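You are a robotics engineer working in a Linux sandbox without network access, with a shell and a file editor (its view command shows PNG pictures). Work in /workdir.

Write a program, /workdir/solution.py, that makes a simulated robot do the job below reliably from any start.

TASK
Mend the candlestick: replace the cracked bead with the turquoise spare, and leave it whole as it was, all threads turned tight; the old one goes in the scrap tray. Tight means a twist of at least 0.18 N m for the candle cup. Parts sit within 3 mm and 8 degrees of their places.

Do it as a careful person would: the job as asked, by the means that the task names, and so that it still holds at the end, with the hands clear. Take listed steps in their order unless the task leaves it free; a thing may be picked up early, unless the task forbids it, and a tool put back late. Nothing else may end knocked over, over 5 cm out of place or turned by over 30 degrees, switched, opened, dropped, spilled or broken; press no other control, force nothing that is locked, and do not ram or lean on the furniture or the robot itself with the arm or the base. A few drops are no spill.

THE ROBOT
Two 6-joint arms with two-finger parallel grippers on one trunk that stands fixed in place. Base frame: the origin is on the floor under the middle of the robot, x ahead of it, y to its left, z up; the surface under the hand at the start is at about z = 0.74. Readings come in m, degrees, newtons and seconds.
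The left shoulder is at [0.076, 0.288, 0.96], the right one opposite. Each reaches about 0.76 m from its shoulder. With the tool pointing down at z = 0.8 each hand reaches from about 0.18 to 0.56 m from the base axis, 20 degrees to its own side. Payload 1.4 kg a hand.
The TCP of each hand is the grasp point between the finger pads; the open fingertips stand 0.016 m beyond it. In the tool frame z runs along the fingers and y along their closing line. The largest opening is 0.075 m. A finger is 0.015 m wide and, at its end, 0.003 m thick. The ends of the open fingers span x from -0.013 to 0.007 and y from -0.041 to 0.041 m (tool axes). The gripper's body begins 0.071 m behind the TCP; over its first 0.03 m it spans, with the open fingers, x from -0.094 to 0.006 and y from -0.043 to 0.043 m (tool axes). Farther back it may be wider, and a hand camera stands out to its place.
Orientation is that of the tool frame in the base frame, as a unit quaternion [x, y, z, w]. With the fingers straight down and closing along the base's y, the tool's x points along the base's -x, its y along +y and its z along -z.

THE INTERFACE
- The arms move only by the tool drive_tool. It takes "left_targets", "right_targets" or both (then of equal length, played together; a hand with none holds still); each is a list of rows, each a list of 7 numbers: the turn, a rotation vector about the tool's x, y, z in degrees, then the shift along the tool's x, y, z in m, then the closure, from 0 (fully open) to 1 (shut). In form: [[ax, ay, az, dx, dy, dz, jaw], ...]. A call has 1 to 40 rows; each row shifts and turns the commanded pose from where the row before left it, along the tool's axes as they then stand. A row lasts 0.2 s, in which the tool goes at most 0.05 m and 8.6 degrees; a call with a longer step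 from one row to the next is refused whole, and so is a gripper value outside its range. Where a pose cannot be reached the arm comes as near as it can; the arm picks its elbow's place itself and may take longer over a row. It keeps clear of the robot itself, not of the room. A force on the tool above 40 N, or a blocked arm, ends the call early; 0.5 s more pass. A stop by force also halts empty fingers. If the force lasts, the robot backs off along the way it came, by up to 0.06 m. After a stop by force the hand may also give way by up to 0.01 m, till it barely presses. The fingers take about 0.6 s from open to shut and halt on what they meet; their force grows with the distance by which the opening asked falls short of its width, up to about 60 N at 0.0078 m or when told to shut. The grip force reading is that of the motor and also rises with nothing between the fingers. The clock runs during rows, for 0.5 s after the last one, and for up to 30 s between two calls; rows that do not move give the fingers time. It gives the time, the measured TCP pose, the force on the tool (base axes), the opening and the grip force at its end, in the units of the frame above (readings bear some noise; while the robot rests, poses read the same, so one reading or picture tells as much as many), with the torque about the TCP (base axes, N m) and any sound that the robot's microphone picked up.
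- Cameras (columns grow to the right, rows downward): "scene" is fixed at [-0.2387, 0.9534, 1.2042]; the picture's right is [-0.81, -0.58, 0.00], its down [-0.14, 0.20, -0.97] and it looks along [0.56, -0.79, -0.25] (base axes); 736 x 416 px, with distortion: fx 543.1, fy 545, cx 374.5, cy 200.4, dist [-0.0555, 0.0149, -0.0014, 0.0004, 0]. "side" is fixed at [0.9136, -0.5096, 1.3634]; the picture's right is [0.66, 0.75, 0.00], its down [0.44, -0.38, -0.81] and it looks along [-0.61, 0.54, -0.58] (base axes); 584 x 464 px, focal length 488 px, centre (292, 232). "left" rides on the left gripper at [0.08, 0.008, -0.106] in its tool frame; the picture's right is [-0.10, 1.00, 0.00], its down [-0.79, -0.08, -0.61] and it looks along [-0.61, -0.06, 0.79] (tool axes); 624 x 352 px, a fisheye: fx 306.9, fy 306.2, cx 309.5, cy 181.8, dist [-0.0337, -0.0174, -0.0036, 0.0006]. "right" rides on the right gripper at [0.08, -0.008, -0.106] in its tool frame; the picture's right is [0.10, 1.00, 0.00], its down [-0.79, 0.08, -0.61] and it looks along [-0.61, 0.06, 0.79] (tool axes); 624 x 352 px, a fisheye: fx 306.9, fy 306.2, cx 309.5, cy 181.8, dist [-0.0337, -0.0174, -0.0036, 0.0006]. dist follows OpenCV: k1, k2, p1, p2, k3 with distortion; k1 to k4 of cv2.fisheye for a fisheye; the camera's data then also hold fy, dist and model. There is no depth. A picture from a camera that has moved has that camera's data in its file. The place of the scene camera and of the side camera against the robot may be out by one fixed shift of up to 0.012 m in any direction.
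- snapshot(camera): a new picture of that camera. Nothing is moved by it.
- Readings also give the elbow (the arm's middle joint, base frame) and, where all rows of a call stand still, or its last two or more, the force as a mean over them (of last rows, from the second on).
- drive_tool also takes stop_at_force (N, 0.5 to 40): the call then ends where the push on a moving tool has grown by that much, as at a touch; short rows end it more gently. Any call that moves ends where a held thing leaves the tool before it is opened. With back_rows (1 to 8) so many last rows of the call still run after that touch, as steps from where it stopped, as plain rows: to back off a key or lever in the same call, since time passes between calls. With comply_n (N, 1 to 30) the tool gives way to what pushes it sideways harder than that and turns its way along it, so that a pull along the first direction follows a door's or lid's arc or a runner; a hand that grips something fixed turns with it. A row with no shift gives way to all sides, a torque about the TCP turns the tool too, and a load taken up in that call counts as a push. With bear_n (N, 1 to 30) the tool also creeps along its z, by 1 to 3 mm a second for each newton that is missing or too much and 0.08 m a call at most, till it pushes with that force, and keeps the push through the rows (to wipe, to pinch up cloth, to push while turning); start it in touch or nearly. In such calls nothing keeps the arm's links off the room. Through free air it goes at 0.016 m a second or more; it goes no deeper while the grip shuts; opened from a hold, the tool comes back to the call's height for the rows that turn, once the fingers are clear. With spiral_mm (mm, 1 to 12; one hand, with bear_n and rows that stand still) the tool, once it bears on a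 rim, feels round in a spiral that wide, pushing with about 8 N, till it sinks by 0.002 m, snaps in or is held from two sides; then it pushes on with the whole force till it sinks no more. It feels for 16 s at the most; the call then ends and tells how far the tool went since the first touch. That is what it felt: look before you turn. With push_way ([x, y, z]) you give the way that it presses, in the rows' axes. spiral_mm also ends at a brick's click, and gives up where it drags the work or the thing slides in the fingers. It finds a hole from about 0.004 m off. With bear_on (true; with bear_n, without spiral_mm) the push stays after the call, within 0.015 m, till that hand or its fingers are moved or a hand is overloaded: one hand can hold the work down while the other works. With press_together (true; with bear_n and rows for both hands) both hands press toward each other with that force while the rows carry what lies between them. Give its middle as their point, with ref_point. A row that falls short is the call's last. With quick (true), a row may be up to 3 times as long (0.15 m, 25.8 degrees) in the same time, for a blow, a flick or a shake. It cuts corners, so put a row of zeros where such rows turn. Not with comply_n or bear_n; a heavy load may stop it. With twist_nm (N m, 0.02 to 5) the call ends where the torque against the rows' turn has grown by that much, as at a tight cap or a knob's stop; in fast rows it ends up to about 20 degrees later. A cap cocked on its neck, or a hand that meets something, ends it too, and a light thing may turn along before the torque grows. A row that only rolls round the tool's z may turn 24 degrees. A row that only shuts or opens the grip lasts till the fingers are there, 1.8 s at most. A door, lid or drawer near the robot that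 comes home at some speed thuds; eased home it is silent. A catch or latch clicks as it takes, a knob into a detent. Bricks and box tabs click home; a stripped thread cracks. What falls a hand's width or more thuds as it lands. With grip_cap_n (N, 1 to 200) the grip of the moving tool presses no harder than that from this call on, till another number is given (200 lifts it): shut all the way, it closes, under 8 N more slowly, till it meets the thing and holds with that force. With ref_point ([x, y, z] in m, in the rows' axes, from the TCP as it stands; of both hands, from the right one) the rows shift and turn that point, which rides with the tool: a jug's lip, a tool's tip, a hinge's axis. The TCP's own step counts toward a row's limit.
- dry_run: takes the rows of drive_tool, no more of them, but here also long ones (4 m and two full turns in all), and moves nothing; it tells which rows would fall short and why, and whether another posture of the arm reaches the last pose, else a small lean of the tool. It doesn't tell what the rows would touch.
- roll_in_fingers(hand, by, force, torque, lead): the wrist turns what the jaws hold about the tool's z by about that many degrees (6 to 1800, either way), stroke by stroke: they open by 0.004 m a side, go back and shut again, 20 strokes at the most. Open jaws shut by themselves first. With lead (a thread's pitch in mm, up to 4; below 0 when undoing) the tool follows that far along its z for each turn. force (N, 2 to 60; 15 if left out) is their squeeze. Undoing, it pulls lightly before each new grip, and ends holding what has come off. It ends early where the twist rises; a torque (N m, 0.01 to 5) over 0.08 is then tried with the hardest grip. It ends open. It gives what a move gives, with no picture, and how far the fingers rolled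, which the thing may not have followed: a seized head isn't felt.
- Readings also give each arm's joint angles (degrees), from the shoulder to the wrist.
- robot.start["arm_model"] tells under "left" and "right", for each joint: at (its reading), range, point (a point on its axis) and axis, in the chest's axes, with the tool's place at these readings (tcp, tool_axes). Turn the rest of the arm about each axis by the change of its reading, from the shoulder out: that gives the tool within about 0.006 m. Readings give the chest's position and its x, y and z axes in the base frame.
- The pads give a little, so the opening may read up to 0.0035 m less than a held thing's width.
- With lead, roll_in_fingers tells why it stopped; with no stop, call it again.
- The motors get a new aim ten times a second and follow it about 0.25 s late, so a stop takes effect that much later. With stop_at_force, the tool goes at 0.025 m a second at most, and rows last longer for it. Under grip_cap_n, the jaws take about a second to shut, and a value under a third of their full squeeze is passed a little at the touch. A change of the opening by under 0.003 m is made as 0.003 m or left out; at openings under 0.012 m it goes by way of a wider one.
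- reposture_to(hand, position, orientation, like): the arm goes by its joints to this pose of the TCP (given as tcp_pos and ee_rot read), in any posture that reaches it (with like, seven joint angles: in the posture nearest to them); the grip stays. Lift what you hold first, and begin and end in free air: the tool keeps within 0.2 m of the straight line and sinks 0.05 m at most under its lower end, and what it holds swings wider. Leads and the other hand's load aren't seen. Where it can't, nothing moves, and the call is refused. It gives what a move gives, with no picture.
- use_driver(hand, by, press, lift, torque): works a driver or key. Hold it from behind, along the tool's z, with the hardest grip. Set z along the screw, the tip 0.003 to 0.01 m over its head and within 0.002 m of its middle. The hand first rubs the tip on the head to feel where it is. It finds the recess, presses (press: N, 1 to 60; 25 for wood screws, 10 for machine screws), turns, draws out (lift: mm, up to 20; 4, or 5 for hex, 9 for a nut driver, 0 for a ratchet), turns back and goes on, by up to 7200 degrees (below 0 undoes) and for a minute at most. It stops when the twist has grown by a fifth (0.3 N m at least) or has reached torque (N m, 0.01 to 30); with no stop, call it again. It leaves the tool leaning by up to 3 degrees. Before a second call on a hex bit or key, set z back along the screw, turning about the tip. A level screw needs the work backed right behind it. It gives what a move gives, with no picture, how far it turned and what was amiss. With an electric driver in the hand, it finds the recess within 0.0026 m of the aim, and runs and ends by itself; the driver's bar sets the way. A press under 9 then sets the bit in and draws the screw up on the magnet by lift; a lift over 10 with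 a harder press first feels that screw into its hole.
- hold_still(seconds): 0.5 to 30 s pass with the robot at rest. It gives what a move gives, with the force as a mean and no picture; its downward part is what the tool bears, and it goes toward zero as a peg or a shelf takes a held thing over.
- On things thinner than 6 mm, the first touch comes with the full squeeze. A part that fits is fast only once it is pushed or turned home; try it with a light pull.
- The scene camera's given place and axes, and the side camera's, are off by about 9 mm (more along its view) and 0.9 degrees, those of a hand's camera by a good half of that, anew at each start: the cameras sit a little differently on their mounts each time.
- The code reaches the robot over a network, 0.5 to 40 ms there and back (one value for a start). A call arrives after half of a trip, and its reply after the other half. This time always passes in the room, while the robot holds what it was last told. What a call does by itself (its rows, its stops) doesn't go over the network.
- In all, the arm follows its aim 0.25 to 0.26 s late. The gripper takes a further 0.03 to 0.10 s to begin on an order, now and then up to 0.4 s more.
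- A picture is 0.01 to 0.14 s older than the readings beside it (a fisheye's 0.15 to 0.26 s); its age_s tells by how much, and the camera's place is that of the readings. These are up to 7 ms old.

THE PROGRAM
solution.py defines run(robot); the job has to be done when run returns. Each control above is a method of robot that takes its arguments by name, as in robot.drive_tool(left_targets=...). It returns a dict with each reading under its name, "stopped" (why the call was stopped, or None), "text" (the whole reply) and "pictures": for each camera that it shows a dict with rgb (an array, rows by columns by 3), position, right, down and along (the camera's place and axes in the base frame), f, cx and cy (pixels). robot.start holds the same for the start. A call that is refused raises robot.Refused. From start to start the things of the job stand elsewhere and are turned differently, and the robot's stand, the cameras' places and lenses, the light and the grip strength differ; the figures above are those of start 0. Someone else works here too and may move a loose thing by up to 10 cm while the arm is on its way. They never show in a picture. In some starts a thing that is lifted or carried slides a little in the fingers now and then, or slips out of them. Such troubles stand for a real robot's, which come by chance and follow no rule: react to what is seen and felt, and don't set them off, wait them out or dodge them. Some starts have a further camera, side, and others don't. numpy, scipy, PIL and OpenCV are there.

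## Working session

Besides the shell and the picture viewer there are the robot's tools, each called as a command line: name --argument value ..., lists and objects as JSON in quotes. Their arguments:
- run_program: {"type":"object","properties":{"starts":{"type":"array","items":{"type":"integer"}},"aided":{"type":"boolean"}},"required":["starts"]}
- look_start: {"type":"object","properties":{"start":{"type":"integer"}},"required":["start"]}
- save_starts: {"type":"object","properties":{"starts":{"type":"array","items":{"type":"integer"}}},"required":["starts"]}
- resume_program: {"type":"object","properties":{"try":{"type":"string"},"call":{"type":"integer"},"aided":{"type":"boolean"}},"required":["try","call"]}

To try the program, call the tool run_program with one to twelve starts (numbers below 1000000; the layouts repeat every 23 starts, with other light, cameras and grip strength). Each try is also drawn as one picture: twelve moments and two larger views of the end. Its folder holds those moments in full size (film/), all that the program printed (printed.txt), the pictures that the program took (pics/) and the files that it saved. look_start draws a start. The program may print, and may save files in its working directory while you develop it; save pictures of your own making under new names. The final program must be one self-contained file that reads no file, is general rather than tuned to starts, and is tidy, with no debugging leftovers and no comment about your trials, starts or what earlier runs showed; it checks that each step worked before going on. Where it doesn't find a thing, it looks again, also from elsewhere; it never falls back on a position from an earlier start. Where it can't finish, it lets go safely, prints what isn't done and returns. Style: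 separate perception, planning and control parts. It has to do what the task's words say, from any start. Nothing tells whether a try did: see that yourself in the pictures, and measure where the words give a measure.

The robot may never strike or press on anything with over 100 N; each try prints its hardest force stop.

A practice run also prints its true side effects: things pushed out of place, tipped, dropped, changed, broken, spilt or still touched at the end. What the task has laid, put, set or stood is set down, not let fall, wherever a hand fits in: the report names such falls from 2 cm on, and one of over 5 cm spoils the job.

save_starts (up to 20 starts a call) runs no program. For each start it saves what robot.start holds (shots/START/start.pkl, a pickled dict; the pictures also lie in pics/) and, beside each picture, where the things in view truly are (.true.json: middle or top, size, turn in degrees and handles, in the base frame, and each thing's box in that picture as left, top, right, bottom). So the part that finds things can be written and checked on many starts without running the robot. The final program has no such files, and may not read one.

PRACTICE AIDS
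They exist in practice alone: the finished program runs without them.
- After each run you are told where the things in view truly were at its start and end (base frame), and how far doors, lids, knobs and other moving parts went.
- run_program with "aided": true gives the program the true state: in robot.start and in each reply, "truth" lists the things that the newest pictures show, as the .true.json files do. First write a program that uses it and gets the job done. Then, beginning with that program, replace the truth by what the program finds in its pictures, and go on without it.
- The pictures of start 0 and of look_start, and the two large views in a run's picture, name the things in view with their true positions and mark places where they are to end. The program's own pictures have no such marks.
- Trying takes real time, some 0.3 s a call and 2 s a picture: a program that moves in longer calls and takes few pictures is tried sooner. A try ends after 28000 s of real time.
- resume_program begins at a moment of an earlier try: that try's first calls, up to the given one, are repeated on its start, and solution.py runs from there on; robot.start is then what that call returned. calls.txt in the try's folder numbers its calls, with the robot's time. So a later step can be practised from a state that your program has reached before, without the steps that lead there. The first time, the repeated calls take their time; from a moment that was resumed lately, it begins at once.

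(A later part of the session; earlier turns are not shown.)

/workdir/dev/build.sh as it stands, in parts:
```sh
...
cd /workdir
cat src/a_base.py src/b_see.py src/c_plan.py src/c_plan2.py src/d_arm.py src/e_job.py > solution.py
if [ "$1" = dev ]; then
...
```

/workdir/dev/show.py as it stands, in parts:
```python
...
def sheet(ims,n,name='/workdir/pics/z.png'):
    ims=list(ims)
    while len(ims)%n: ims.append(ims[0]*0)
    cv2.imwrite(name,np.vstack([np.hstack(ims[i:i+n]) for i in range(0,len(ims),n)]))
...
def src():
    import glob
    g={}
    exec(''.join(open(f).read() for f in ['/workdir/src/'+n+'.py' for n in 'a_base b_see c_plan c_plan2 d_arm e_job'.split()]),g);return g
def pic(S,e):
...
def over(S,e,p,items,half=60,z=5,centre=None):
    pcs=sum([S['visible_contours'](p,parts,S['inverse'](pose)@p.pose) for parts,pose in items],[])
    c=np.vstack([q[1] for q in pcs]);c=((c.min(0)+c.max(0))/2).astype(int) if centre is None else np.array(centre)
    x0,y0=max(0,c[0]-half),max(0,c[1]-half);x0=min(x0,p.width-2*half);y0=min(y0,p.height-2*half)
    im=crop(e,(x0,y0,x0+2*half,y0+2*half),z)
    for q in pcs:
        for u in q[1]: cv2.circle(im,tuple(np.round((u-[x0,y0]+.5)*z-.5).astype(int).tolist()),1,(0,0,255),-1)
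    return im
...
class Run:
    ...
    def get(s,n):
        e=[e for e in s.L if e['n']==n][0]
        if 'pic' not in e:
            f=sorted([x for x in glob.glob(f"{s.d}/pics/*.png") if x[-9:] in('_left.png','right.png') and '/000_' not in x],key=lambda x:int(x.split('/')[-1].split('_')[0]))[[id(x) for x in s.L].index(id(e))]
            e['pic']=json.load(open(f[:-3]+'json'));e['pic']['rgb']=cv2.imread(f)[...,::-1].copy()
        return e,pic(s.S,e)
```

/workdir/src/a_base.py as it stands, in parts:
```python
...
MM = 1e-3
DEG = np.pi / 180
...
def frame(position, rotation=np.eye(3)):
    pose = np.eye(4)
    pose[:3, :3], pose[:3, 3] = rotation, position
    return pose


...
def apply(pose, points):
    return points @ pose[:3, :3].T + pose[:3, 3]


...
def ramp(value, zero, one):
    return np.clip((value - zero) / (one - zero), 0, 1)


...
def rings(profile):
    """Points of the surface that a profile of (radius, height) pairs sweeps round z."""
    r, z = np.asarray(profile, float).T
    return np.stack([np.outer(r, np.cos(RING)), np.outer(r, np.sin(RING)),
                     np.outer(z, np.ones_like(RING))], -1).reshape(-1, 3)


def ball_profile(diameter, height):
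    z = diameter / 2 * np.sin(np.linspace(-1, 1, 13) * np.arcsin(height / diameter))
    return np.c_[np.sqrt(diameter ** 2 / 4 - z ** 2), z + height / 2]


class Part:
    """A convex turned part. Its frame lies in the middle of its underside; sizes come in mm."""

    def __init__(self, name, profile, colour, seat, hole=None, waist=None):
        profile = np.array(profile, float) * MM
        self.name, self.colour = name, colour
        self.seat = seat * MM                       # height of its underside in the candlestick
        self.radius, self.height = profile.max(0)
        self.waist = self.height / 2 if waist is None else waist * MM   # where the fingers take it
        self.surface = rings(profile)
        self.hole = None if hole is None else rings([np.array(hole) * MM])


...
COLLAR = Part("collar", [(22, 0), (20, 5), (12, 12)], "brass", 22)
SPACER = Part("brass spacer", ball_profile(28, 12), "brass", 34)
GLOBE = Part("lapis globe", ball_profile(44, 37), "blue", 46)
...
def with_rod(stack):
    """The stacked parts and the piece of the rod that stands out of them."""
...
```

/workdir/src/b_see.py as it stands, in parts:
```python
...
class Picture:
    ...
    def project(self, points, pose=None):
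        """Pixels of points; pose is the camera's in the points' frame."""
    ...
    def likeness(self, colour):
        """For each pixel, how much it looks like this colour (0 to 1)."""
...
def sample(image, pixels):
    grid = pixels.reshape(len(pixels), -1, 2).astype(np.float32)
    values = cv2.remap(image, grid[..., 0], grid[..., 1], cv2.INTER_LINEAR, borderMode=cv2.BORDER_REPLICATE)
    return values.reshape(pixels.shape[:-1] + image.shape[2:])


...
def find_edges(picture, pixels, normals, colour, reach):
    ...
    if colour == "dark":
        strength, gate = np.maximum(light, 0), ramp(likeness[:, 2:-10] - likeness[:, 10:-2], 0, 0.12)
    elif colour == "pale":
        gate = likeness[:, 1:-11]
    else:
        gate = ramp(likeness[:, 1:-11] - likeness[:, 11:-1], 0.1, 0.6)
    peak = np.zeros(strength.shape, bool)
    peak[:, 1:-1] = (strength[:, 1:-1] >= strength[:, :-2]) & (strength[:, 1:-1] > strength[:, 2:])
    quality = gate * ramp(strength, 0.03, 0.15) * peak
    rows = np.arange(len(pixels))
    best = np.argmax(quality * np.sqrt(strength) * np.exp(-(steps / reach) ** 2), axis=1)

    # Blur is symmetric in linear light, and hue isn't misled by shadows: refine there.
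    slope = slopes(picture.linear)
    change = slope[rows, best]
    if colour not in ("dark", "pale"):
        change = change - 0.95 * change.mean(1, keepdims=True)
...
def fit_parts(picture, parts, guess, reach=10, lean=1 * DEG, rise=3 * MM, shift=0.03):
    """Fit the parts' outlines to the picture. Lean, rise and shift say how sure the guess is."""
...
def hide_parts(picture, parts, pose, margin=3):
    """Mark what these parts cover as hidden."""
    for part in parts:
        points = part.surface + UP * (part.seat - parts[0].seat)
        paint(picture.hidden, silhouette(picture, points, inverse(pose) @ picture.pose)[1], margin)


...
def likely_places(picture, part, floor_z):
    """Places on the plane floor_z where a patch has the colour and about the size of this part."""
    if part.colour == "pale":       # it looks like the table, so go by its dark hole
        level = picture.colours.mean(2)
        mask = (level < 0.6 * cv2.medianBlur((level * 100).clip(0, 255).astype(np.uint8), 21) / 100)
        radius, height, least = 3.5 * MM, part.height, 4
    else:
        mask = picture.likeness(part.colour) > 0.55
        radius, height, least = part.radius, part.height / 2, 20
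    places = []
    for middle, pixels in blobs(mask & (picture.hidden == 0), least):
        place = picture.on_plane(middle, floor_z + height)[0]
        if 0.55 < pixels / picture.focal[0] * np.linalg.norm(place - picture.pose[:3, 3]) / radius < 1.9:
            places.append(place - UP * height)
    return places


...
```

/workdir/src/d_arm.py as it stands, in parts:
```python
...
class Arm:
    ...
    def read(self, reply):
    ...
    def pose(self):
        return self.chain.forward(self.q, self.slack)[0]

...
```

```bash
cd /workdir; python3 - <<'E'
s=open('src/a_base.py').read()
a=s.index('def ball_profile');b=s.index('class Part:')
s=s[:a]+'''def barrel(widest, ends, height):
    """The profile of a bead with these diameters at its middle and at its flat ends."""
    s = np.sin(np.linspace(-1, 1, 13)) / np.sin(1)
    return np.c_[np.sqrt(widest ** 2 - (widest ** 2 - ends ** 2) * s ** 2), (s + 1) * height] / 2


'''+s[b:]
a=s.index('SPACER = ');b=s.index('CUP = ')
s=s[:a]+'''SPACER = Part("brass spacer", barrel(28, 25.3, 12), "brass", 34)
GLOBE = Part("lapis globe", barrel(44, 23.8, 37), "blue", 46)
CRACKED = Part("cracked bead", barrel(36.4, 19, 30.2), "teal", 83, (4.7, 30.2))
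SPARE = Part("turquoise spare", barrel(36.4, 19, 30.2), "teal", 83, (4.7, 30.2))
RONDELLE = Part("rondelle", barrel(29.4, 24.2, 14.3), "pale", 113, (4.6, 14))
PAN = Part("drip pan", [(12, 0), (27.4, 2.5), (28.6, 12.4)], "brass", 127, (4.6, 12.1), 7.5)
'''+s[b:]
open('src/a_base.py','w').write(s)
s=open('src/b_see.py').read()
s=s.replace("radius, height, least = 3.5 * MM, part.height, 4","radius, height, least = 4 * MM, part.height, 4")
open('src/b_see.py','w').write(s)
E
cd dev; cat > t8.py <<'E'
from show import *
S=src();globals().update(S)
rng=np.random.default_rng(0)
for name in ('023_start100','023_start102','023_start92'):
    R=Run(S,name)
    for e in R.L:
        t=e['tag0'].split('/')
        if not e['part'] and t[-1] in('pick_up','set_down') or 'search' in t:
            e,p=R.get(e['n'])
            out=[]
            for part in (RONDELLE,):
                hide_parts(p,with_rod([R.P[n] for n in e['stack']]),frame(e['foot']))
                for pl in likely_places(p,part,e['foot'][2]):
                    f=fit_parts(p,[part],frame(pl),10,3*DEG,4*MM)
                    if f.score>.15: out.append((np.round(f.pose[:3,3]*1e3).astype(int).tolist(),round(float(f.score),2),int(f.count)))
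            if out: print(name[9:],e['n'],t[-1],out)
E
python3 t8.py; grep -h "force_cup\|take ->" ../runs/023*/notes.txt | cut -c1-150
```

```text
100 186 set_down [([1151, 125, 745], 0.83, 4), ([1630, -187, 745], 0.25, 8), ([788, 44, 744], 0.25, 8)]
100 220 set_down [([354, -25, 745], 0.63, 48), ([554, -100, 745], 0.29, 14), ([1670, -87, 744], 0.5, 15), ([1728, -117, 746], 0.51, 16), ([1722, -115, 746], 0.41, 13)]
100 239 set_down [([356, 130, 745], 0.23, 16)]
100 242 pick_up [([422, -307, 745], 0.19, 14), ([407, -379, 745], 0.17, 12), ([398, -445, 745], 0.23, 15), ([648, 24, 745], 0.27, 9), ([573, -117, 744], 0.19, 8)]
100 244 pick_up [([427, -308, 744], 0.22, 17), ([411, -382, 744], 0.19, 14), ([400, -450, 745], 0.21, 14), ([440, -286, 745], 0.23, 12), ([675, 42, 745], 0.25, 8), ([579, -114, 744], 0.2, 6), ([717, 95, 747], 0.26, 8)]
100 266 pick_up [([355, -26, 745], 0.6, 47), ([358, 153, 745], 0.39, 16), ([1726, -97, 744], 0.5, 16), ([763, -15, 744], 0.17, 6), ([1787, -137, 746], 0.43, 13)]
100 268 pick_up [([354, -26, 746], 0.48, 43), ([432, 110, 745], 0.16, 5)]
100 272 view [([337, 102, 745], 0.2, 7), ([351, -26, 745], 0.49, 24), ([293, 136, 745], 0.18, 7), ([403, 65, 745], 0.21, 9), ([536, 401, 744], 0.22, 7), ([822, -223, 746], 0.43, 13), ([479, 313, 745], 0.33, 10), ([1180, -208, 744], 0.26, 8), ([-105, 862, 746], 0.43, 13), ([1212, 2, 746], 0.56, 11), ([854, -125, 745], 0.44, 14), ([1030, -211, 744], 0.4, 12), ([850, -135, 745], 0.49, 15)]
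100 274 view [([278, -118, 745], 0.42, 16), ([336, 110, 745], 0.19, 7), ([352, -27, 745], 0.49, 24), ([756, 202, 744], 0.35, 9), ([778, -113, 745], 0.49, 17), ([897, 261, 744], 0.46, 14), ([749, 11, 745], 0.23, 7), ([765, 45, 745], 0.23, 7), ([-184, 73, 745], 0.22, 7), ([681, 17, 745], 0.19, 7), ([-225, 139, 745], 0.28, 9)]
100 276 view [([304, -38, 745], 0.17, 8), ([304, 152, 745], 0.17, 7), ([277, -117, 745], 0.43, 16), ([352, -27, 745], 0.55, 26), ([358, -295, 745], 0.2, 8), ([356, 127, 745], 0.36, 16), ([569, 516, 744], 0.25, 8), ([478, 317, 745], 0.34, 11), ([348, -363, 745], 0.25, 10), ([1063, -485, 746], 0.42, 8), ([807, -6, 744], 0.27, 8), ([801, -37, 745], 0.27, 8)]
100 278 view [([275, -117, 745], 0.35, 16), ([389, -448, 745], 0.25, 10), ([379, -442, 745], 0.26, 11), ([780, -81, 745], 0.53, 16), ([771, -161, 745], 0.42, 14), ([761, 54, 745], 0.25, 8), ([475, 309, 745], 0.34, 10), ([556, 522, 744], 0.25, 8), ([761, 54, 745], 0.25, 8), ([1083, -569, 746], 0.45, 9), ([774, -99, 745], 0.5, 15), ([750, 25, 745], 0.27, 8), ([396, -428, 745], 0.19, 8)]
100 281 pick_up [([354, -26, 746], 0.51, 39), ([302, 191, 745], 0.15, 7), ([559, -82, 745], 0.29, 14), ([566, -64, 745], 0.24, 11), ([1784, -196, 745], 0.34, 10)]
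100 283 pick_up [([354, -26, 746], 0.51, 45), ([432, 112, 745], 0.15, 5), ([92, 776, 743], 0.25, 7)]
100 287 view [([337, 102, 745], 0.24, 8), ([352, -27, 745], 0.62, 30), ([535, 402, 744], 0.24, 7), ([822, -229, 746], 0.52, 16), ([474, 312, 745], 0.34, 10), ([-101, 852, 746], 0.42, 13), ([1212, 4, 746], 0.43, 8), ([851, -135, 745], 0.53, 16), ([855, -125, 745], 0.44, 14)]
100 289 view [([279, -33, 745], 0.16, 7), ([277, -118, 745], 0.43, 16), ([335, 110, 745], 0.17, 6), ([403, 60, 745], 0.19, 8), ([352, -27, 745], 0.5, 24), ([755, 202, 744], 0.36, 9), ([798, -111, 745], 0.47, 16), ([895, 261, 744], 0.41, 13), ([765, 46, 745], 0.24, 8), ([751, 10, 745], 0.28, 9), ([776, -129, 745], 0.47, 16), ([681, 16, 745], 0.19, 7), ([803, -99, 745], 0.37, 12), ([-234, 138, 745], 0.34, 10), ([-187, 61, 745], 0.16, 5)]
100 291 view [([305, 152, 745], 0.2, 8), ([277, -117, 745], 0.42, 16), ([352, -28, 745], 0.64, 31), ([571, 516, 744], 0.25, 8), ([357, 126, 745], 0.36, 16), ([341, -405, 745], 0.24, 7), ([481, 317, 745], 0.28, 9), ([358, -290, 745], 0.2, 8), ([1065, -492, 746], 0.43, 9), ([369, -266, 745], 0.27, 11), ([811, -4, 745], 0.36, 11), ([801, -43, 745], 0.24, 7), ([704, -7, 745], 0.19, 6), ([345, -379, 745], 0.23, 9)]
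100 294 pick_up [([354, -25, 746], 0.61, 47), ([1799, -76, 744], 0.38, 12)]
100 296 pick_up [([354, -26, 747], 0.49, 43)]
100 300 view [([351, -26, 745], 0.47, 22), ([848, -134, 745], 0.47, 15), ([336, 102, 745], 0.22, 7), ([477, 313, 745], 0.33, 10), ([817, -220, 745], 0.49, 15), ([1174, -206, 744], 0.25, 8), ([535, 405, 744], 0.22, 7), ([868, -89, 746], 0.46, 14), ([1217, 0, 746], 0.4, 8)]
100 302 view [([280, -31, 745], 0.19, 9), ([156, -29, 745], 0.15, 6), ([278, -117, 745], 0.43, 16), ([336, 110, 745], 0.21, 8), ([353, -26, 745], 0.59, 28), ([798, -110, 745], 0.5, 17), ([760, 40, 745], 0.23, 7), ([750, 12, 745], 0.28, 9), ([799, -100, 745], 0.42, 14), ([-227, 149, 745], 0.25, 7)]
100 304 view [([303, 152, 745], 0.18, 7), ([276, -117, 745], 0.4, 16), ([332, 98, 745], 0.17, 7), ([352, -27, 745], 0.65, 31), ([356, 127, 745], 0.36, 16), ([568, 517, 744], 0.25, 8), ([352, -334, 745], 0.27, 11), ([354, -319, 745], 0.25, 10), ([342, -406, 745], 0.2, 6), ([1062, -484, 746], 0.5, 11), ([477, 317, 745], 0.31, 10), ([346, -379, 745], 0.24, 9), ([350, -354, 745], 0.23, 9), ([800, -36, 745], 0.27, 8), ([388, -413, 745], 0.3, 11), ([807, -5, 745], 0.25, 8)]
100 307 pick_up [([354, -26, 745], 0.55, 42), ([559, -83, 745], 0.3, 14), ([571, -49, 745], 0.28, 13), ([565, -66, 745], 0.27, 13), ([1831, -79, 745], 0.35, 11)]
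100 309 pick_up [([354, -26, 747], 0.52, 46), ([627, -42, 744], 0.2, 8)]
100 313 view [([402, 80, 745], 0.19, 8), ([301, 171, 745], 0.16, 6), ([336, 102, 745], 0.19, 6), ([351, -27, 745], 0.63, 30), ([822, -132, 744], 0.43, 13), ([817, -219, 745], 0.56, 17), ([479, 315, 745], 0.24, 7), ([293, 133, 745], 0.22, 9), ([534, 404, 744], 0.24, 7), ([1213, 9, 746], 0.5, 9), ([-108, 870, 746], 0.43, 13), ([402, 65, 745], 0.19, 8), ([1173, -206, 744], 0.23, 7), ([852, -124, 745], 0.44, 14), ([867, -89, 746], 0.47, 15)]
100 315 view [([277, -118, 745], 0.43, 16), ([332, 111, 745], 0.18, 7), ([754, 202, 744], 0.37, 10), ([351, -26, 745], 0.44, 21), ([798, -110, 745], 0.51, 17), ([894, 261, 744], 0.42, 13), ([749, 12, 745], 0.27, 9), ([765, 47, 745], 0.26, 8), ([-228, 143, 745], 0.24, 7), ([798, -101, 745], 0.56, 19), ([773, -128, 745], 0.56, 19)]
100 317 view [([304, 152, 745], 0.2, 8), ([276, -117, 745], 0.44, 16), ([292, 147, 745], 0.22, 10), ([351, -27, 745], 0.66, 32), ([359, -287, 745], 0.23, 9), ([355, 127, 745], 0.36, 16), ([568, 517, 744], 0.25, 8), ([1077, -500, 746], 0.56, 12), ([810, -4, 745], 0.29, 9), ([478, 317, 745], 0.38, 13), ([346, -377, 745], 0.25, 9), ([342, -402, 745], 0.27, 9), ([349, -357, 745], 0.27, 10), ([798, -36, 745], 0.26, 8)]
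100 320 pick_up [([354, -26, 746], 0.54, 42), ([358, 154, 745], 0.36, 12), ([561, -77, 745], 0.29, 14), ([550, -106, 745], 0.27, 13), ([1714, -119, 744], 0.47, 15), ([1757, -122, 746], 0.44, 14), ([1658, -189, 745], 0.37, 11), ([1749, -77, 745], 0.34, 10), ([1616, -284, 745], 0.32, 6)]
100 322 pick_up [([354, -27, 747], 0.46, 41), ([432, 109, 745], 0.17, 6)]
100 356 pick_up [([277, -117, 745], 0.19, 17)]
100 379 pick_up [([1176, 139, 745], 0.75, 3), ([551, -95, 745], 0.33, 14), ([1802, -178, 746], 0.43, 13), ([1739, -60, 745], 0.39, 12), ([780, 3, 744], 0.22, 5)]
100 381 pick_up [([566, -34, 745], 0.29, 12)]
102 241 set_down [([343, -254, 750], 0.26, 17), ([394, -336, 749], 0.22, 12), ([392, -263, 749], 0.27, 16), ([341, 338, 751], 0.21, 7), ([395, -234, 749], 0.32, 18), ([373, -321, 749], 0.33, 19), ([390, -319, 750], 0.2, 11), ([1653, -379, 749], 0.35, 11)]
102 264 set_down [([265, 18, 749], 0.47, 36), ([744, 123, 748], 0.54, 17)]
102 282 set_down [([347, 12, 749], 0.21, 15), ([263, 18, 748], 0.59, 45), ([557, -175, 749], 0.53, 9), ([414, 172, 749], 0.19, 5), ([742, -89, 748], 0.22, 8), ([735, -144, 748], 0.21, 6), ([1032, -173, 748], 0.19, 5), ([752, 25, 750], 0.23, 7), ([1327, 102, 752], 0.38, 12), ([1345, 106, 751], 0.53, 17)]
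102 311 pick_up [([263, 17, 746], 0.58, 45), ([343, -8, 749], 0.21, 15), ([385, -204, 750], 0.29, 12), ([730, 63, 750], 0.31, 11), ([741, -69, 748], 0.19, 7), ([291, -145, 749], 0.18, 5), ([394, -203, 750], 0.21, 9), ([569, -46, 749], 0.29, 13), ([571, -21, 749], 0.33, 15), ([1302, -241, 752], 0.41, 13)]
102 313 pick_up [([263, 17, 747], 0.51, 47), ([345, -12, 749], 0.17, 13), ([561, -82, 749], 0.35, 13)]
102 327 set_down [([384, 237, 749], 0.23, 16), ([446, 187, 749], 0.15, 6), ([616, 639, 748], 0.21, 7), ([565, 563, 749], 0.24, 9), ([383, -186, 750], 0.27, 9), ([588, -216, 749], 0.36, 11)]
102 331 pick_up [([381, -252, 749], 0.22, 15), ([383, -324, 749], 0.17, 12), ([289, -153, 749], 0.23, 16), ([394, -394, 750], 0.23, 14), ([494, 419, 747], 0.16, 5), ([461, 324, 750], 0.5, 16), ([432, 270, 751], 0.24, 7), ([570, 63, 749], 0.32, 11)]
102 333 pick_up [([388, -253, 750], 0.15, 12), ([393, -329, 749], 0.2, 14), ([395, -395, 749], 0.23, 15), ([393, -226, 749], 0.17, 8)]
102 359 pick_up [([266, 17, 749], 0.58, 45), ([336, 155, 749], 0.18, 9), ([745, 120, 748], 0.5, 16)]
102 362 view [([340, 164, 749], 0.19, 7), ([344, 309, 750], 0.17, 6), ([264, 15, 749], 0.64, 30), ([464, 366, 749], 0.33, 10), ([149, -27, 749], 0.16, 8), ([800, -86, 749], 0.38, 12), ([302, -63, 749], 0.25, 12), ([793, -122, 749], 0.25, 8), ([-73, 533, 749], 0.22, 7)]
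102 364 view [([265, 15, 749], 0.61, 29), ([-242, 120, 749], 0.36, 11), ([852, 146, 749], 0.4, 10), ([577, -73, 749], 0.51, 14), ([671, 102, 749], 0.32, 11), ([-315, 34, 749], 0.27, 8), ([579, -48, 749], 0.3, 12), ([586, 16, 749], 0.36, 14), ([773, 661, 750], 0.56, 11), ([-1347, 1088, 750], 0.59, 18)]
102 367 pick_up [([265, 18, 749], 0.56, 42), ([331, 160, 749], 0.16, 8), ([745, 125, 748], 0.5, 16), ([367, 156, 749], 0.16, 7)]
102 370 view [([264, 15, 749], 0.64, 30), ([343, 310, 749], 0.2, 7), ([461, 367, 749], 0.37, 11), ([798, -83, 749], 0.33, 10), ([791, -120, 749], 0.28, 8), ([1066, 258, 750], 0.54, 11)]
102 372 view [([265, 15, 749], 0.62, 30), ([-267, 31, 749], 0.17, 5), ([623, -82, 749], 1.0, 2), ([-312, 36, 749], 0.29, 9), ([581, -35, 749], 0.34, 13), ([-184, 54, 749], 0.21, 7), ([676, 107, 749], 0.36, 12), ([996, 276, 750], 0.71, 5), ([579, -48, 749], 0.32, 12), ([777, 662, 750], 0.5, 10), ([743, 146, 750], 0.19, 6), ([579, -64, 749], 0.47, 15), ([-1329, 1154, 750], 0.65, 20), ([-179, 89, 750], 0.3, 9)]
102 375 pick_up [([265, 18, 749], 0.56, 42), ([744, 125, 748], 0.54, 17)]
102 378 view [([343, 311, 750], 0.17, 6), ([264, 16, 749], 0.55, 26), ([801, -83, 749], 0.36, 11), ([466, 368, 749], 0.34, 10), ([145, -32, 749], 0.16, 7), ([308, -69, 749], 0.21, 10), ([794, -120, 749], 0.28, 8)]
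102 380 view [([266, 15, 749], 0.49, 23), ([-267, 33, 750], 0.18, 5), ([-182, 101, 749], 0.28, 9), ([671, 103, 749], 0.26, 9), ([783, 673, 750], 0.5, 10), ([582, -35, 749], 0.35, 14), ([-179, 77, 749], 0.25, 8), ([-1325, 1077, 751], 0.66, 21)]
102 383 pick_up [([265, 18, 749], 0.56, 42), ([344, 147, 749], 0.17, 8), ([745, 126, 748], 0.51, 16)]
102 386 view [([725, 99, 749], 0.29, 7), ([340, 310, 750], 0.17, 6), ([263, 16, 749], 0.63, 30), ([461, 368, 749], 0.39, 12), ([147, -37, 749], 0.25, 10), ([795, -81, 749], 0.35, 11), ([306, -68, 749], 0.17, 8), ([788, -118, 749], 0.28, 9), ([1073, 259, 750], 0.5, 11)]
102 388 view [([265, 15, 749], 0.54, 25), ([-229, 110, 749], 0.32, 10), ([-269, 31, 750], 0.18, 5), ([577, -72, 749], 0.4, 10), ([-313, 34, 749], 0.28, 8), ([581, -32, 749], 0.38, 15), ([674, 106, 749], 0.37, 13), ([774, 661, 750], 0.5, 9)]
102 391 pick_up [([265, 19, 749], 0.46, 35), ([746, 126, 748], 0.51, 16)]
102 393 pick_up [([264, 19, 750], 0.48, 42), ([795, 143, 747], 0.44, 13)]
102 397 view [([342, 310, 749], 0.17, 6), ([264, 15, 749], 0.72, 34), ([798, -86, 749], 0.34, 11), ([464, 366, 749], 0.35, 11), ([147, -36, 749], 0.26, 10), ([307, -69, 749], 0.2, 9), ([-75, 536, 749], 0.26, 8), ([792, -121, 749], 0.28, 9)]
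102 399 view [([343, 186, 750], 0.38, 12), ([265, 15, 749], 0.63, 30), ([141, -113, 749], 0.18, 6), ([-231, 125, 749], 0.2, 6), ([583, -29, 749], 0.34, 13), ([422, 178, 749], 0.25, 4), ([772, 665, 750], 0.5, 10), ([677, 107, 749], 0.28, 9), ([581, -39, 749], 0.34, 13), ([578, -69, 749], 0.4, 12), ([853, 148, 749], 0.53, 10), ([-313, 32, 749], 0.31, 9)]
102 402 pick_up [([265, 18, 749], 0.51, 38), ([743, 124, 748], 0.43, 14)]
102 405 view [([338, 166, 749], 0.21, 8), ([726, 98, 749], 0.29, 8), ([264, 16, 749], 0.54, 25), ([308, -68, 749], 0.17, 8), ([342, 311, 749], 0.2, 7), ([797, -82, 749], 0.39, 12), ([-76, 540, 749], 0.2, 6), ([439, 259, 750], 0.17, 6), ([1075, 257, 750], 0.5, 11)]
102 407 view [([266, 15, 749], 0.55, 26), ([992, 271, 750], 0.57, 4), ([789, 672, 750], 0.55, 12), ([742, 144, 750], 0.19, 6), ([-268, 33, 750], 0.17, 5), ([581, -33, 749], 0.41, 16), ([675, 104, 749], 0.3, 10), ([-1341, 1090, 751], 0.68, 21), ([-310, 34, 749], 0.24, 7)]
102 409 view [([292, -149, 749], 0.35, 16), ([264, 17, 749], 0.5, 24), ([333, 267, 749], 0.34, 3), ([1060, -255, 750], 0.37, 8), ([248, 15, 749], 0.23, 11), ([927, -406, 750], 0.53, 17), ([740, 82, 749], 0.33, 9)]
102 412 pick_up [([265, 18, 749], 0.49, 37), ([778, 130, 750], 0.28, 8)]
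102 414 pick_up [([265, 18, 750], 0.48, 41), ([630, -86, 748], 0.57, 9)]
102 418 view [([342, 310, 750], 0.17, 6), ([264, 16, 749], 0.54, 25), ([800, -84, 749], 0.36, 11), ([-74, 535, 749], 0.25, 7), ([303, -69, 749], 0.17, 8), ([793, -121, 749], 0.28, 8), ([1063, 253, 751], 0.43, 9)]
102 420 view [([265, 15, 749], 0.62, 29), ([342, 186, 750], 0.38, 12), ([422, 177, 749], 0.2, 4), ([-268, 30, 750], 0.15, 4), ([781, 672, 750], 0.54, 12), ([854, 151, 749], 0.4, 9), ([742, 143, 750], 0.22, 7), ([580, -47, 749], 0.32, 12), ([675, 105, 749], 0.31, 10), ([-182, 95, 749], 0.28, 9), ([-180, 86, 750], 0.24, 8), ([-314, 34, 749], 0.26, 8)]
102 422 view [([292, -149, 749], 0.35, 16), ([263, 17, 750], 0.59, 28), ([249, 10, 749], 0.31, 15), ([353, -216, 749], 0.22, 9), ([1062, -244, 750], 0.46, 10), ([937, -305, 750], 0.5, 15), ([604, -266, 749], 0.22, 7), ([737, 83, 749], 0.3, 9), ([331, 272, 749], 0.37, 2)]
102 424 view [([289, -153, 749], 0.34, 16), ([388, -391, 749], 0.25, 10), ([824, -156, 750], 0.47, 14), ([385, -374, 749], 0.21, 9), ([798, -221, 749], 0.35, 11), ([739, -53, 749], 0.34, 10), ([737, -83, 749], 0.3, 9), ([1074, -548, 750], 0.48, 11), ([312, -66, 749], 0.21, 9), ([802, -138, 749], 0.45, 14), ([662, -74, 749], 0.18, 6), ([249, 0, 749], 0.3, 12), ([374, -392, 749], 0.27, 12)]
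102 426 view [([292, -151, 749], 0.34, 16), ([309, -70, 749], 0.23, 10), ([162, -56, 749], 0.19, 8), ([263, 15, 749], 0.6, 26), ([162, -88, 749], 0.37, 7), ([850, -207, 749], 0.44, 14), ([839, -330, 750], 0.53, 17), ([173, -64, 749], 0.24, 11), ([760, -109, 749], 0.33, 10), ([463, 366, 749], 0.37, 10), ([1065, -7, 750], 0.52, 10), ([854, -179, 750], 0.46, 14), ([1655, -332, 748], 0.65, 20)]
102 429 pick_up [([265, 18, 749], 0.52, 39), ([335, 157, 749], 0.16, 8), ([749, 126, 748], 0.52, 16)]
102 431 pick_up [([265, 18, 750], 0.48, 42), ([629, -82, 748], 0.59, 15), ([325, 145, 749], 0.16, 8)]
102 435 view [([341, 308, 749], 0.17, 6), ([264, 15, 749], 0.56, 26), ([799, -86, 749], 0.34, 10), ([149, -27, 749], 0.19, 9), ([-75, 535, 749], 0.23, 7), ([1071, 257, 750], 0.61, 13), ([793, -122, 749], 0.28, 8)]
102 437 view [([266, 15, 749], 0.5, 24), ([342, 186, 750], 0.38, 12), ([420, 176, 749], 0.28, 6), ([578, -68, 749], 0.51, 15), ([781, 686, 750], 0.52, 11), ([-230, 125, 749], 0.2, 6), ([676, 106, 749], 0.32, 11), ([-182, 63, 749], 0.23, 7), ([854, 148, 749], 0.42, 8), ([743, 143, 750], 0.19, 6), ([-1331, 1081, 751], 0.69, 21)]
102 439 view [([292, -149, 749], 0.35, 16), ([264, 17, 749], 0.51, 24), ([249, 9, 749], 0.22, 10), ([1055, -245, 750], 0.45, 10), ([332, 269, 749], 0.39, 3), ([931, -406, 750], 0.56, 18), ([394, -395, 749], 0.44, 13), ([358, 171, 749], 0.19, 6)]
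102 441 view [([377, -324, 749], 0.33, 15), ([388, -390, 749], 0.25, 10), ([289, -152, 749], 0.34, 16), ([385, -374, 749], 0.24, 10), ([274, -177, 749], 0.2, 8), ([740, -53, 749], 0.29, 9), ([826, -154, 750], 0.41, 12), ([1073, -548, 750], 0.46, 10), ([799, -221, 749], 0.44, 14), ([742, -83, 749], 0.28, 9), ([827, -141, 750], 0.5, 13), ([663, -73, 749], 0.19, 6), ([254, -3, 749], 0.26, 11), ([529, 572, 749], 0.26, 8)]
102 443 view [([292, -152, 749], 0.33, 16), ([309, -71, 749], 0.18, 8), ([173, -97, 749], 0.24, 5), ([161, -57, 749], 0.18, 8), ([264, 14, 749], 0.7, 30), ([854, -203, 750], 0.44, 14), ([465, 364, 749], 0.37, 11), ([822, -241, 749], 0.44, 14), ([837, -331, 750], 0.59, 19), ([758, -110, 749], 0.26, 8), ([174, -64, 749], 0.27, 12), ([844, -236, 749], 0.38, 12), ([1060, -12, 750], 0.52, 10)]
102 446 pick_up [([265, 18, 749], 0.49, 37), ([337, 161, 749], 0.16, 7), ([786, 137, 750], 0.26, 8), ([1584, 108, 750], 0.32, 10)]
102 449 view [([343, 309, 749], 0.17, 6), ([264, 15, 749], 0.59, 28), ([-71, 532, 749], 0.22, 6), ([798, -85, 749], 0.34, 11), ([307, -69, 749], 0.18, 8)]
102 451 view [([143, -32, 749], 0.15, 7), ([264, 15, 749], 0.44, 20), ([-265, 31, 750], 0.18, 5), ([790, 678, 750], 0.56, 12), ([743, 144, 750], 0.19, 6), ([-177, 82, 749], 0.22, 7), ([673, 104, 749], 0.29, 10), ([606, -76, 749], 0.29, 3), ([993, 273, 750], 0.67, 4), ([582, -31, 749], 0.42, 16), ([-1317, 1062, 750], 0.46, 14), ([-314, 37, 749], 0.31, 9)]
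102 454 pick_up [([265, 18, 749], 0.56, 42), ([333, 157, 749], 0.18, 8), ([425, 227, 749], 0.17, 7), ([414, 281, 748], 0.2, 7), ([744, 124, 748], 0.51, 16)]
102 457 view [([265, 15, 749], 0.69, 33), ([334, 250, 749], 0.23, 8), ([344, 310, 749], 0.17, 6), ([729, 96, 749], 0.3, 7), ([-73, 539, 749], 0.25, 7), ([801, -85, 749], 0.27, 8), ([793, -120, 749], 0.26, 8), ([153, -31, 749], 0.23, 11)]
102 459 view [([264, 15, 749], 0.53, 25), ([-267, 31, 749], 0.18, 5), ([780, 657, 750], 0.56, 12), ([623, -83, 749], 1.0, 3), ([578, -54, 749], 0.31, 12), ([-313, 35, 749], 0.27, 8), ([672, 105, 749], 0.35, 12), ([989, 272, 750], 0.57, 4), ([739, 148, 750], 0.22, 7)]
92 182 set_down [([501, 186, 747], 0.15, 7), ([394, -223, 748], 0.25, 8)]
92 199 set_down [([307, 25, 747], 0.16, 12)]
92 217 set_down [([309, -55, 746], 0.55, 43), ([482, -404, 748], 0.22, 7), ([498, -363, 748], 0.23, 8), ([584, -85, 747], 0.35, 14), ([769, -43, 748], 0.26, 8), ([580, -144, 747], 0.35, 14)]
92 237 set_down [([425, 227, 747], 0.23, 16), ([704, 640, 747], 0.26, 8), ([634, 569, 747], 0.24, 9)]
92 266 pick_up [([449, -245, 747], 0.2, 15), ([462, -315, 747], 0.23, 16), ([461, -214, 747], 0.21, 14), ([477, -380, 747], 0.18, 11), ([602, -223, 747], 0.28, 14), ([632, -214, 747], 0.3, 14), ([394, -287, 747], 0.21, 9), ([714, -157, 747], 0.16, 5)]
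92 268 pick_up [([457, -248, 747], 0.21, 16), ([472, -320, 747], 0.16, 11), ([483, -385, 747], 0.26, 16), ([605, -231, 747], 0.21, 10), ([644, -215, 747], 0.24, 10)]
92 281 set_down [([390, -81, 747], 0.21, 16), ([304, -47, 745], 0.54, 41), ([305, 26, 747], 0.18, 11), ([294, -61, 747], 0.18, 11), ([441, -207, 747], 0.17, 11), ([387, 337, 748], 0.2, 7), ([727, -201, 746], 0.18, 7), ([727, -243, 746], 0.18, 6), ([588, -6, 747], 0.34, 11), ([589, 1, 747], 0.31, 11)]
92 285 pick_up [([397, -102, 747], 0.15, 10), ([478, -316, 747], 0.26, 8), ([749, -28, 747], 0.36, 13), ([763, -158, 746], 0.24, 8), ([110, -594, 745], 0.24, 7), ([755, -145, 748], 0.18, 6), ([1402, -90, 749], 0.34, 11), ([1338, -67, 745], 0.31, 9), ([607, -377, 747], 0.17, 6)]
92 287 pick_up [([788, -30, 747], 0.36, 13), ([573, -252, 747], 0.38, 10), ([566, -334, 747], 0.3, 12), ([569, -290, 747], 0.3, 12), ([795, -160, 748], 0.38, 12), ([572, -267, 747], 0.3, 12)]
92 316 pick_up [([488, -392, 748], 0.24, 7), ([323, -138, 747], 0.71, 27), ([317, -116, 747], 0.2, 10), ([433, -215, 748], 0.18, 8), ([780, -42, 747], 0.28, 9), ([501, -362, 748], 0.27, 9), ([580, -151, 747], 0.34, 12), ([1656, -472, 748], 0.25, 8)]
92 319 view [([307, 27, 747], 0.31, 16), ([399, -217, 747], 0.27, 10), ([896, -163, 748], 0.83, 5), ([479, -341, 747], 0.26, 8), ([1287, -343, 748], 0.62, 10), ([682, -34, 747], 0.23, 8), ([601, -320, 747], 0.31, 10)]
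92 321 view [([306, 27, 747], 0.33, 16), ([385, 297, 747], 0.16, 6), ([305, -123, 747], 0.25, 11), ([243, 24, 747], 0.17, 6), ([275, 26, 747], 0.18, 8), ([385, 282, 747], 0.19, 7), ([322, -135, 747], 0.53, 24), ([701, -213, 747], 0.24, 7), ([372, 276, 747], 0.22, 8)]
92 323 view [([309, 27, 747], 0.33, 17), ([709, -34, 747], 0.25, 9), ([707, -85, 747], 0.18, 6), ([768, -305, 747], 0.34, 10), ([250, 43, 747], 0.16, 7), ([941, -845, 748], 0.6, 9), ([684, -41, 747], 0.34, 12), ([767, -342, 747], 0.23, 7)]
92 326 pick_up [([322, -139, 748], 0.59, 47), ([394, -223, 747], 0.17, 7), ([467, -329, 748], 0.31, 10), ([1590, -277, 747], 0.36, 11)]
92 328 pick_up [([322, -139, 749], 0.6, 54), ([452, -302, 746], 0.23, 7), ([461, -367, 746], 0.22, 9), ([634, -259, 746], 0.2, 7), ([97, -705, 745], 0.16, 5)]
92 332 view [([397, -226, 747], 0.29, 12), ([322, -137, 747], 0.7, 33), ([-228, -691, 747], 0.41, 13), ([692, -30, 747], 0.34, 11), ([1298, -486, 749], 0.58, 10)]
92 334 view [([307, 26, 747], 0.34, 16), ([302, -130, 747], 0.21, 10), ([321, -137, 747], 0.48, 22), ([690, -222, 747], 0.22, 7), ([827, -253, 747], 0.4, 12), ([604, -349, 746], 0.26, 8)]
92 337 pick_up [([322, -139, 747], 0.56, 43), ([469, -334, 748], 0.3, 10), ([786, -254, 745], 0.15, 5), ([400, -269, 747], 0.16, 7), ([124, -589, 745], 0.16, 5), ([779, -311, 745], 0.25, 8)]
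92 340 view [([321, -137, 747], 0.69, 32), ([396, -223, 747], 0.18, 7), ([-233, -699, 748], 0.44, 14), ([1207, -438, 748], 0.5, 7), ([680, -28, 747], 0.34, 11)]
92 342 view [([307, 27, 747], 0.33, 16), ([321, -136, 747], 0.58, 27), ([824, -253, 747], 0.37, 11), ([603, -346, 746], 0.31, 9), ([402, -278, 747], 0.27, 9)]
92 345 pick_up [([322, -139, 747], 0.47, 37), ([470, -328, 748], 0.28, 8), ([787, -253, 745], 0.18, 6), ([1217, -521, 747], 0.2, 3)]
92 348 view [([321, -137, 747], 0.72, 33), ([399, -222, 747], 0.2, 8), ([-234, -695, 748], 0.39, 12), ([1249, -460, 748], 0.53, 8), ([693, -31, 747], 0.33, 11)]
92 350 view [([374, 175, 747], 0.17, 7), ([307, 27, 747], 0.34, 16), ([243, -68, 747], 0.18, 9), ([305, -135, 747], 0.32, 15), ([321, -136, 747], 0.61, 28), ([396, 283, 747], 0.25, 4), ([604, -348, 747], 0.32, 10)]
92 353 pick_up [([323, -139, 747], 0.52, 41), ([391, -225, 747], 0.24, 11), ([448, -300, 746], 0.21, 7), ([397, -253, 747], 0.15, 8), ([1222, -522, 747], 0.15, 3), ([783, -311, 745], 0.18, 6), ([1585, -281, 748], 0.36, 11)]
92 355 pick_up [([323, -139, 749], 0.41, 37), ([447, -304, 746], 0.24, 8), ([391, -221, 747], 0.16, 7), ([636, -246, 746], 0.29, 11), ([100, -703, 745], 0.22, 7), ([455, -357, 746], 0.17, 7)]
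92 359 view [([396, -224, 747], 0.19, 7), ([321, -138, 747], 0.71, 33), ([-115, -830, 748], 0.21, 6), ([-93, -835, 746], 0.41, 13), ([-235, -696, 748], 0.41, 13), ([621, -187, 747], 0.32, 5), ([1241, -460, 748], 0.5, 7), ([419, -216, 747], 0.19, 7), ([699, -33, 747], 0.32, 11)]
92 361 view [([308, 27, 747], 0.33, 16), ([393, 180, 747], 0.21, 8), ([322, -136, 747], 0.59, 27), ([305, -126, 747], 0.2, 9), ([828, -250, 747], 0.37, 11), ([485, -363, 747], 0.32, 7)]
92 364 pick_up [([323, -138, 748], 0.45, 35), ([447, -303, 747], 0.21, 7), ([786, -253, 745], 0.15, 5)]
92 366 pick_up [([323, -139, 749], 0.5, 44), ([448, -289, 746], 0.24, 4), ([636, -257, 746], 0.18, 7), ([461, -366, 746], 0.24, 10), ([103, -691, 745], 0.2, 6), ([907, -167, 747], 0.19, 6), ([907, -376, 747], 0.91, 2)]
92 370 view [([320, -135, 747], 0.54, 25), ([-230, -694, 748], 0.41, 13), ([1220, -446, 748], 0.54, 7), ([676, -27, 747], 0.47, 16)]
92 372 view [([307, 26, 747], 0.33, 16), ([303, -130, 747], 0.2, 9), ([393, -230, 747], 0.33, 13), ([322, -137, 747], 0.5, 23), ([693, -222, 747], 0.22, 6), ([831, -252, 747], 0.35, 10), ([605, -346, 746], 0.3, 9)]
92 375 pick_up [([322, -139, 747], 0.55, 43), ([453, -303, 747], 0.23, 6), ([578, -218, 747], 0.32, 13), ([493, -379, 748], 0.2, 6)]
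92 377 pick_up [([322, -139, 749], 0.36, 32), ([445, -304, 747], 0.21, 8), ([390, -222, 747], 0.16, 7), ([451, -350, 746], 0.23, 10), ([634, -260, 747], 0.21, 7), ([102, -697, 745], 0.16, 5)]
92 381 view [([321, -138, 747], 0.69, 32), ([394, -228, 747], 0.27, 11), ([1236, -456, 748], 0.53, 8), ([692, -32, 747], 0.35, 12), ([619, -186, 747], 0.33, 4)]
92 383 view [([306, 27, 747], 0.34, 16), ([303, -131, 747], 0.25, 11), ([320, -136, 747], 0.63, 29), ([604, -348, 746], 0.28, 8)]
92 386 pick_up [([323, -139, 747], 0.57, 45), ([447, -301, 747], 0.24, 8), ([392, -224, 747], 0.24, 11), ([786, -252, 745], 0.24, 8), ([778, -308, 746], 0.24, 8)]
92 389 view [([639, -203, 747], 1.0, 6), ([321, -136, 747], 0.68, 31), ([1227, -456, 748], 0.5, 7), ([692, -30, 747], 0.33, 11)]
92 391 view [([307, 26, 747], 0.35, 17), ([417, 167, 747], 0.17, 6), ([322, -136, 747], 0.61, 28), ([303, -130, 747], 0.23, 11), ([398, -259, 747], 0.25, 9), ([693, -223, 747], 0.19, 5), ([1268, 145, 748], 0.65, 11), ([408, 167, 747], 0.16, 6), ([404, -285, 747], 0.28, 9), ([603, -340, 746], 0.35, 11)]
92 394 pick_up [([322, -138, 748], 0.47, 37), ([392, -223, 747], 0.22, 9), ([448, -301, 746], 0.2, 7), ([395, -246, 747], 0.18, 9), ([786, -255, 745], 0.18, 6), ([574, -244, 747], 0.31, 12), ([405, -287, 747], 0.18, 8), ([1220, -526, 747], 0.32, 3), ([1610, -288, 747], 0.31, 9)]
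92 397 view [([726, -23, 747], 0.26, 8), ([395, -226, 747], 0.3, 12), ([321, -136, 747], 0.6, 28), ([693, -29, 747], 0.3, 10)]
92 399 view [([307, 26, 747], 0.35, 16), ([303, -129, 747], 0.24, 11), ([321, -137, 747], 0.62, 29), ([702, -207, 747], 0.25, 8), ([403, -282, 747], 0.25, 8), ([822, -255, 747], 0.29, 9), ([605, -347, 746], 0.3, 9)]
92 401 view [([322, -135, 747], 0.72, 33), ([206, -15, 747], 0.18, 8), ([768, -285, 747], 0.31, 10), ([860, -907, 748], 0.59, 10), ([767, -323, 747], 0.21, 6), ([862, -539, 748], 0.64, 20), ([602, -2, 747], 0.36, 12), ([869, -507, 748], 0.58, 18)]
92 404 pick_up [([323, -139, 748], 0.44, 34), ([392, -223, 747], 0.24, 11), ([452, -302, 747], 0.26, 8), ([789, -254, 745], 0.18, 5), ([1240, -531, 747], 0.2, 3)]
92 407 view [([322, -136, 747], 0.72, 33), ([-228, -694, 748], 0.45, 14), ([693, -29, 747], 0.32, 11), ([620, -184, 747], 0.44, 7), ([1340, -112, 747], 0.15, 4), ([1469, -128, 747], 0.21, 6)]
92 409 view [([307, 26, 747], 0.35, 17), ([321, -136, 747], 0.55, 25), ([399, 168, 747], 0.17, 6), ([304, -129, 747], 0.2, 9), ([605, -346, 746], 0.31, 9), ([824, -253, 747], 0.31, 9)]
[57]     force_cup -> 15 17 18 15 11 20 14
[193]   take -> ((54.4), ([-0.2, -0.5, -0.2]))
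[210]   take -> ((27.2), ([ 0.7, -0.8, -0.7]))
[229]   take -> ((34.2), ([ 0.6,  0. , -0.5]))
[246]   take -> ((34.6), ([0.3, 0.4, 0.1]))
[326]   take -> ((27.2), ([0.6, 0.2, 0.5]))
[359]   take -> ((54.4), ([ 0.2,  0.6, -0.3]))
[383]   take -> ((27.2), ([0.4, 0.5, 1. ]))
[59]     force_cup -> 17 14 14 15 15 7 9
[230]   take -> ((54.0), ([ 0.4, -0.3,  0.9]))
[254]   take -> ((27.4), ([ 0. , -0.2, -1.2]))
[272]   take -> ((34.2), ([ 0.1, -0. ,  0.7]))
[316]   take -> ((34.6), ([ 0.3, -0.6, -0.1]))
[335]   take -> ((34.6), ([-0.1,  0.2, -0.6]))
[59]     force_cup -> 15 17 15 10 13 12 11
[189]   take -> ((54.0), ([-0.2,  0.1, -1.3]))
[206]   take -> ((27.1), ([0.5, 0.6, 0.7]))
[226]   take -> ((34.0), ([ 0.8, -0.1,  0.4]))
[270]   take -> ((34.4), ([-0.7,  0.2,  0.4]))
[292]   take -> ((34.7), ([-0.7,  0.9, -0.3]))
```

```bash
cd /workdir/dev; cat > t8.py <<'E'
from show import *
import sys
def go(rep):
  code=''.join(open('/workdir/src/'+n+'.py').read() for n in 'a_base b_see c_plan c_plan2 d_arm e_job'.split())
  for a,b in rep: assert a in code; code=code.replace(a,b)
  S={};exec(code,S);globals().update(S)
  T=[];F=[];B=[];ims=[]
  for name,spots in (('023_start100',[(353,-26)]),('023_start102',[(264,17)]),('023_start92',[(322,-137),(307,-51)])):
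    R=Run(S,name);k=0
    for e in R.L:
        t=e['tag0'].split('/')
        if not e['part'] and t[-1] in('pick_up','set_down') or 'search' in t:
            k+=1
            if k>26: break
            e,p=R.get(e['n']);part=RONDELLE
            hide_parts(p,with_rod([R.P[n] for n in e['stack']]),frame(e['foot']))
            for pl in likely_places(p,part,e['foot'][2]):
                if not(.1<pl[0]<.75 and abs(pl[1])<.7): continue
                f=fit_parts(p,[part],frame(pl),10,3*DEG,4*MM)
                fill=np.mean(sample(p.likeness('pale'),p.project(apply(f.pose,rings([(9*MM,part.height)])))[None]))
                d=min(np.hypot(*(f.pose[:2,3]*1e3-s)) for s in spots)
                if d<7:
                    T.append((f.score,fill))
                    if t[-1]=='pick_up' and len(ims)<6 and k%3==0: ims.append(over(S,e,p,[([part],f.pose)],50,3))
                elif d>25 and f.count>10: F.append((f.score,fill))
  T,F=np.array(T),np.array(F)
  print(len(T),'true',np.percentile(T[:,0],[0,10,50,100]).round(2),'fill',np.percentile(T[:,1],[0,50]).round(2),len(F),'false',np.percentile(F[:,0],[50,90,100]).round(2),'pale false',(F[:,1]>.7).sum(),np.percentile(F[F[:,1]>.7,0],[50,90,100]).round(2))
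  return ims
sheet(go([]),6)
for lo,hi in((.02,.08),(.015,.05)):
  go([("quality = gate * ramp(strength, 0.03, 0.15) * peak",f"quality = gate * ramp(strength, *(({lo}, {hi}) if colour == 'pale' else (0.03, 0.15))) * peak")])
E
python3 t8.py
```

```text
58 true [0.41 0.48 0.56 0.72] fill [0.97 1.  ] 141 false [0.3  0.38 0.51] pale false 70 [0.31 0.38 0.51]
58 true [0.47 0.56 0.66 0.79] fill [0.97 1.  ] 187 false [0.3  0.41 0.57] pale false 103 [0.31 0.42 0.57]
58 true [0.48 0.57 0.68 0.85] fill [0.97 1.  ] 238 false [0.3  0.44 0.64] pale false 130 [0.33 0.46 0.64]
```

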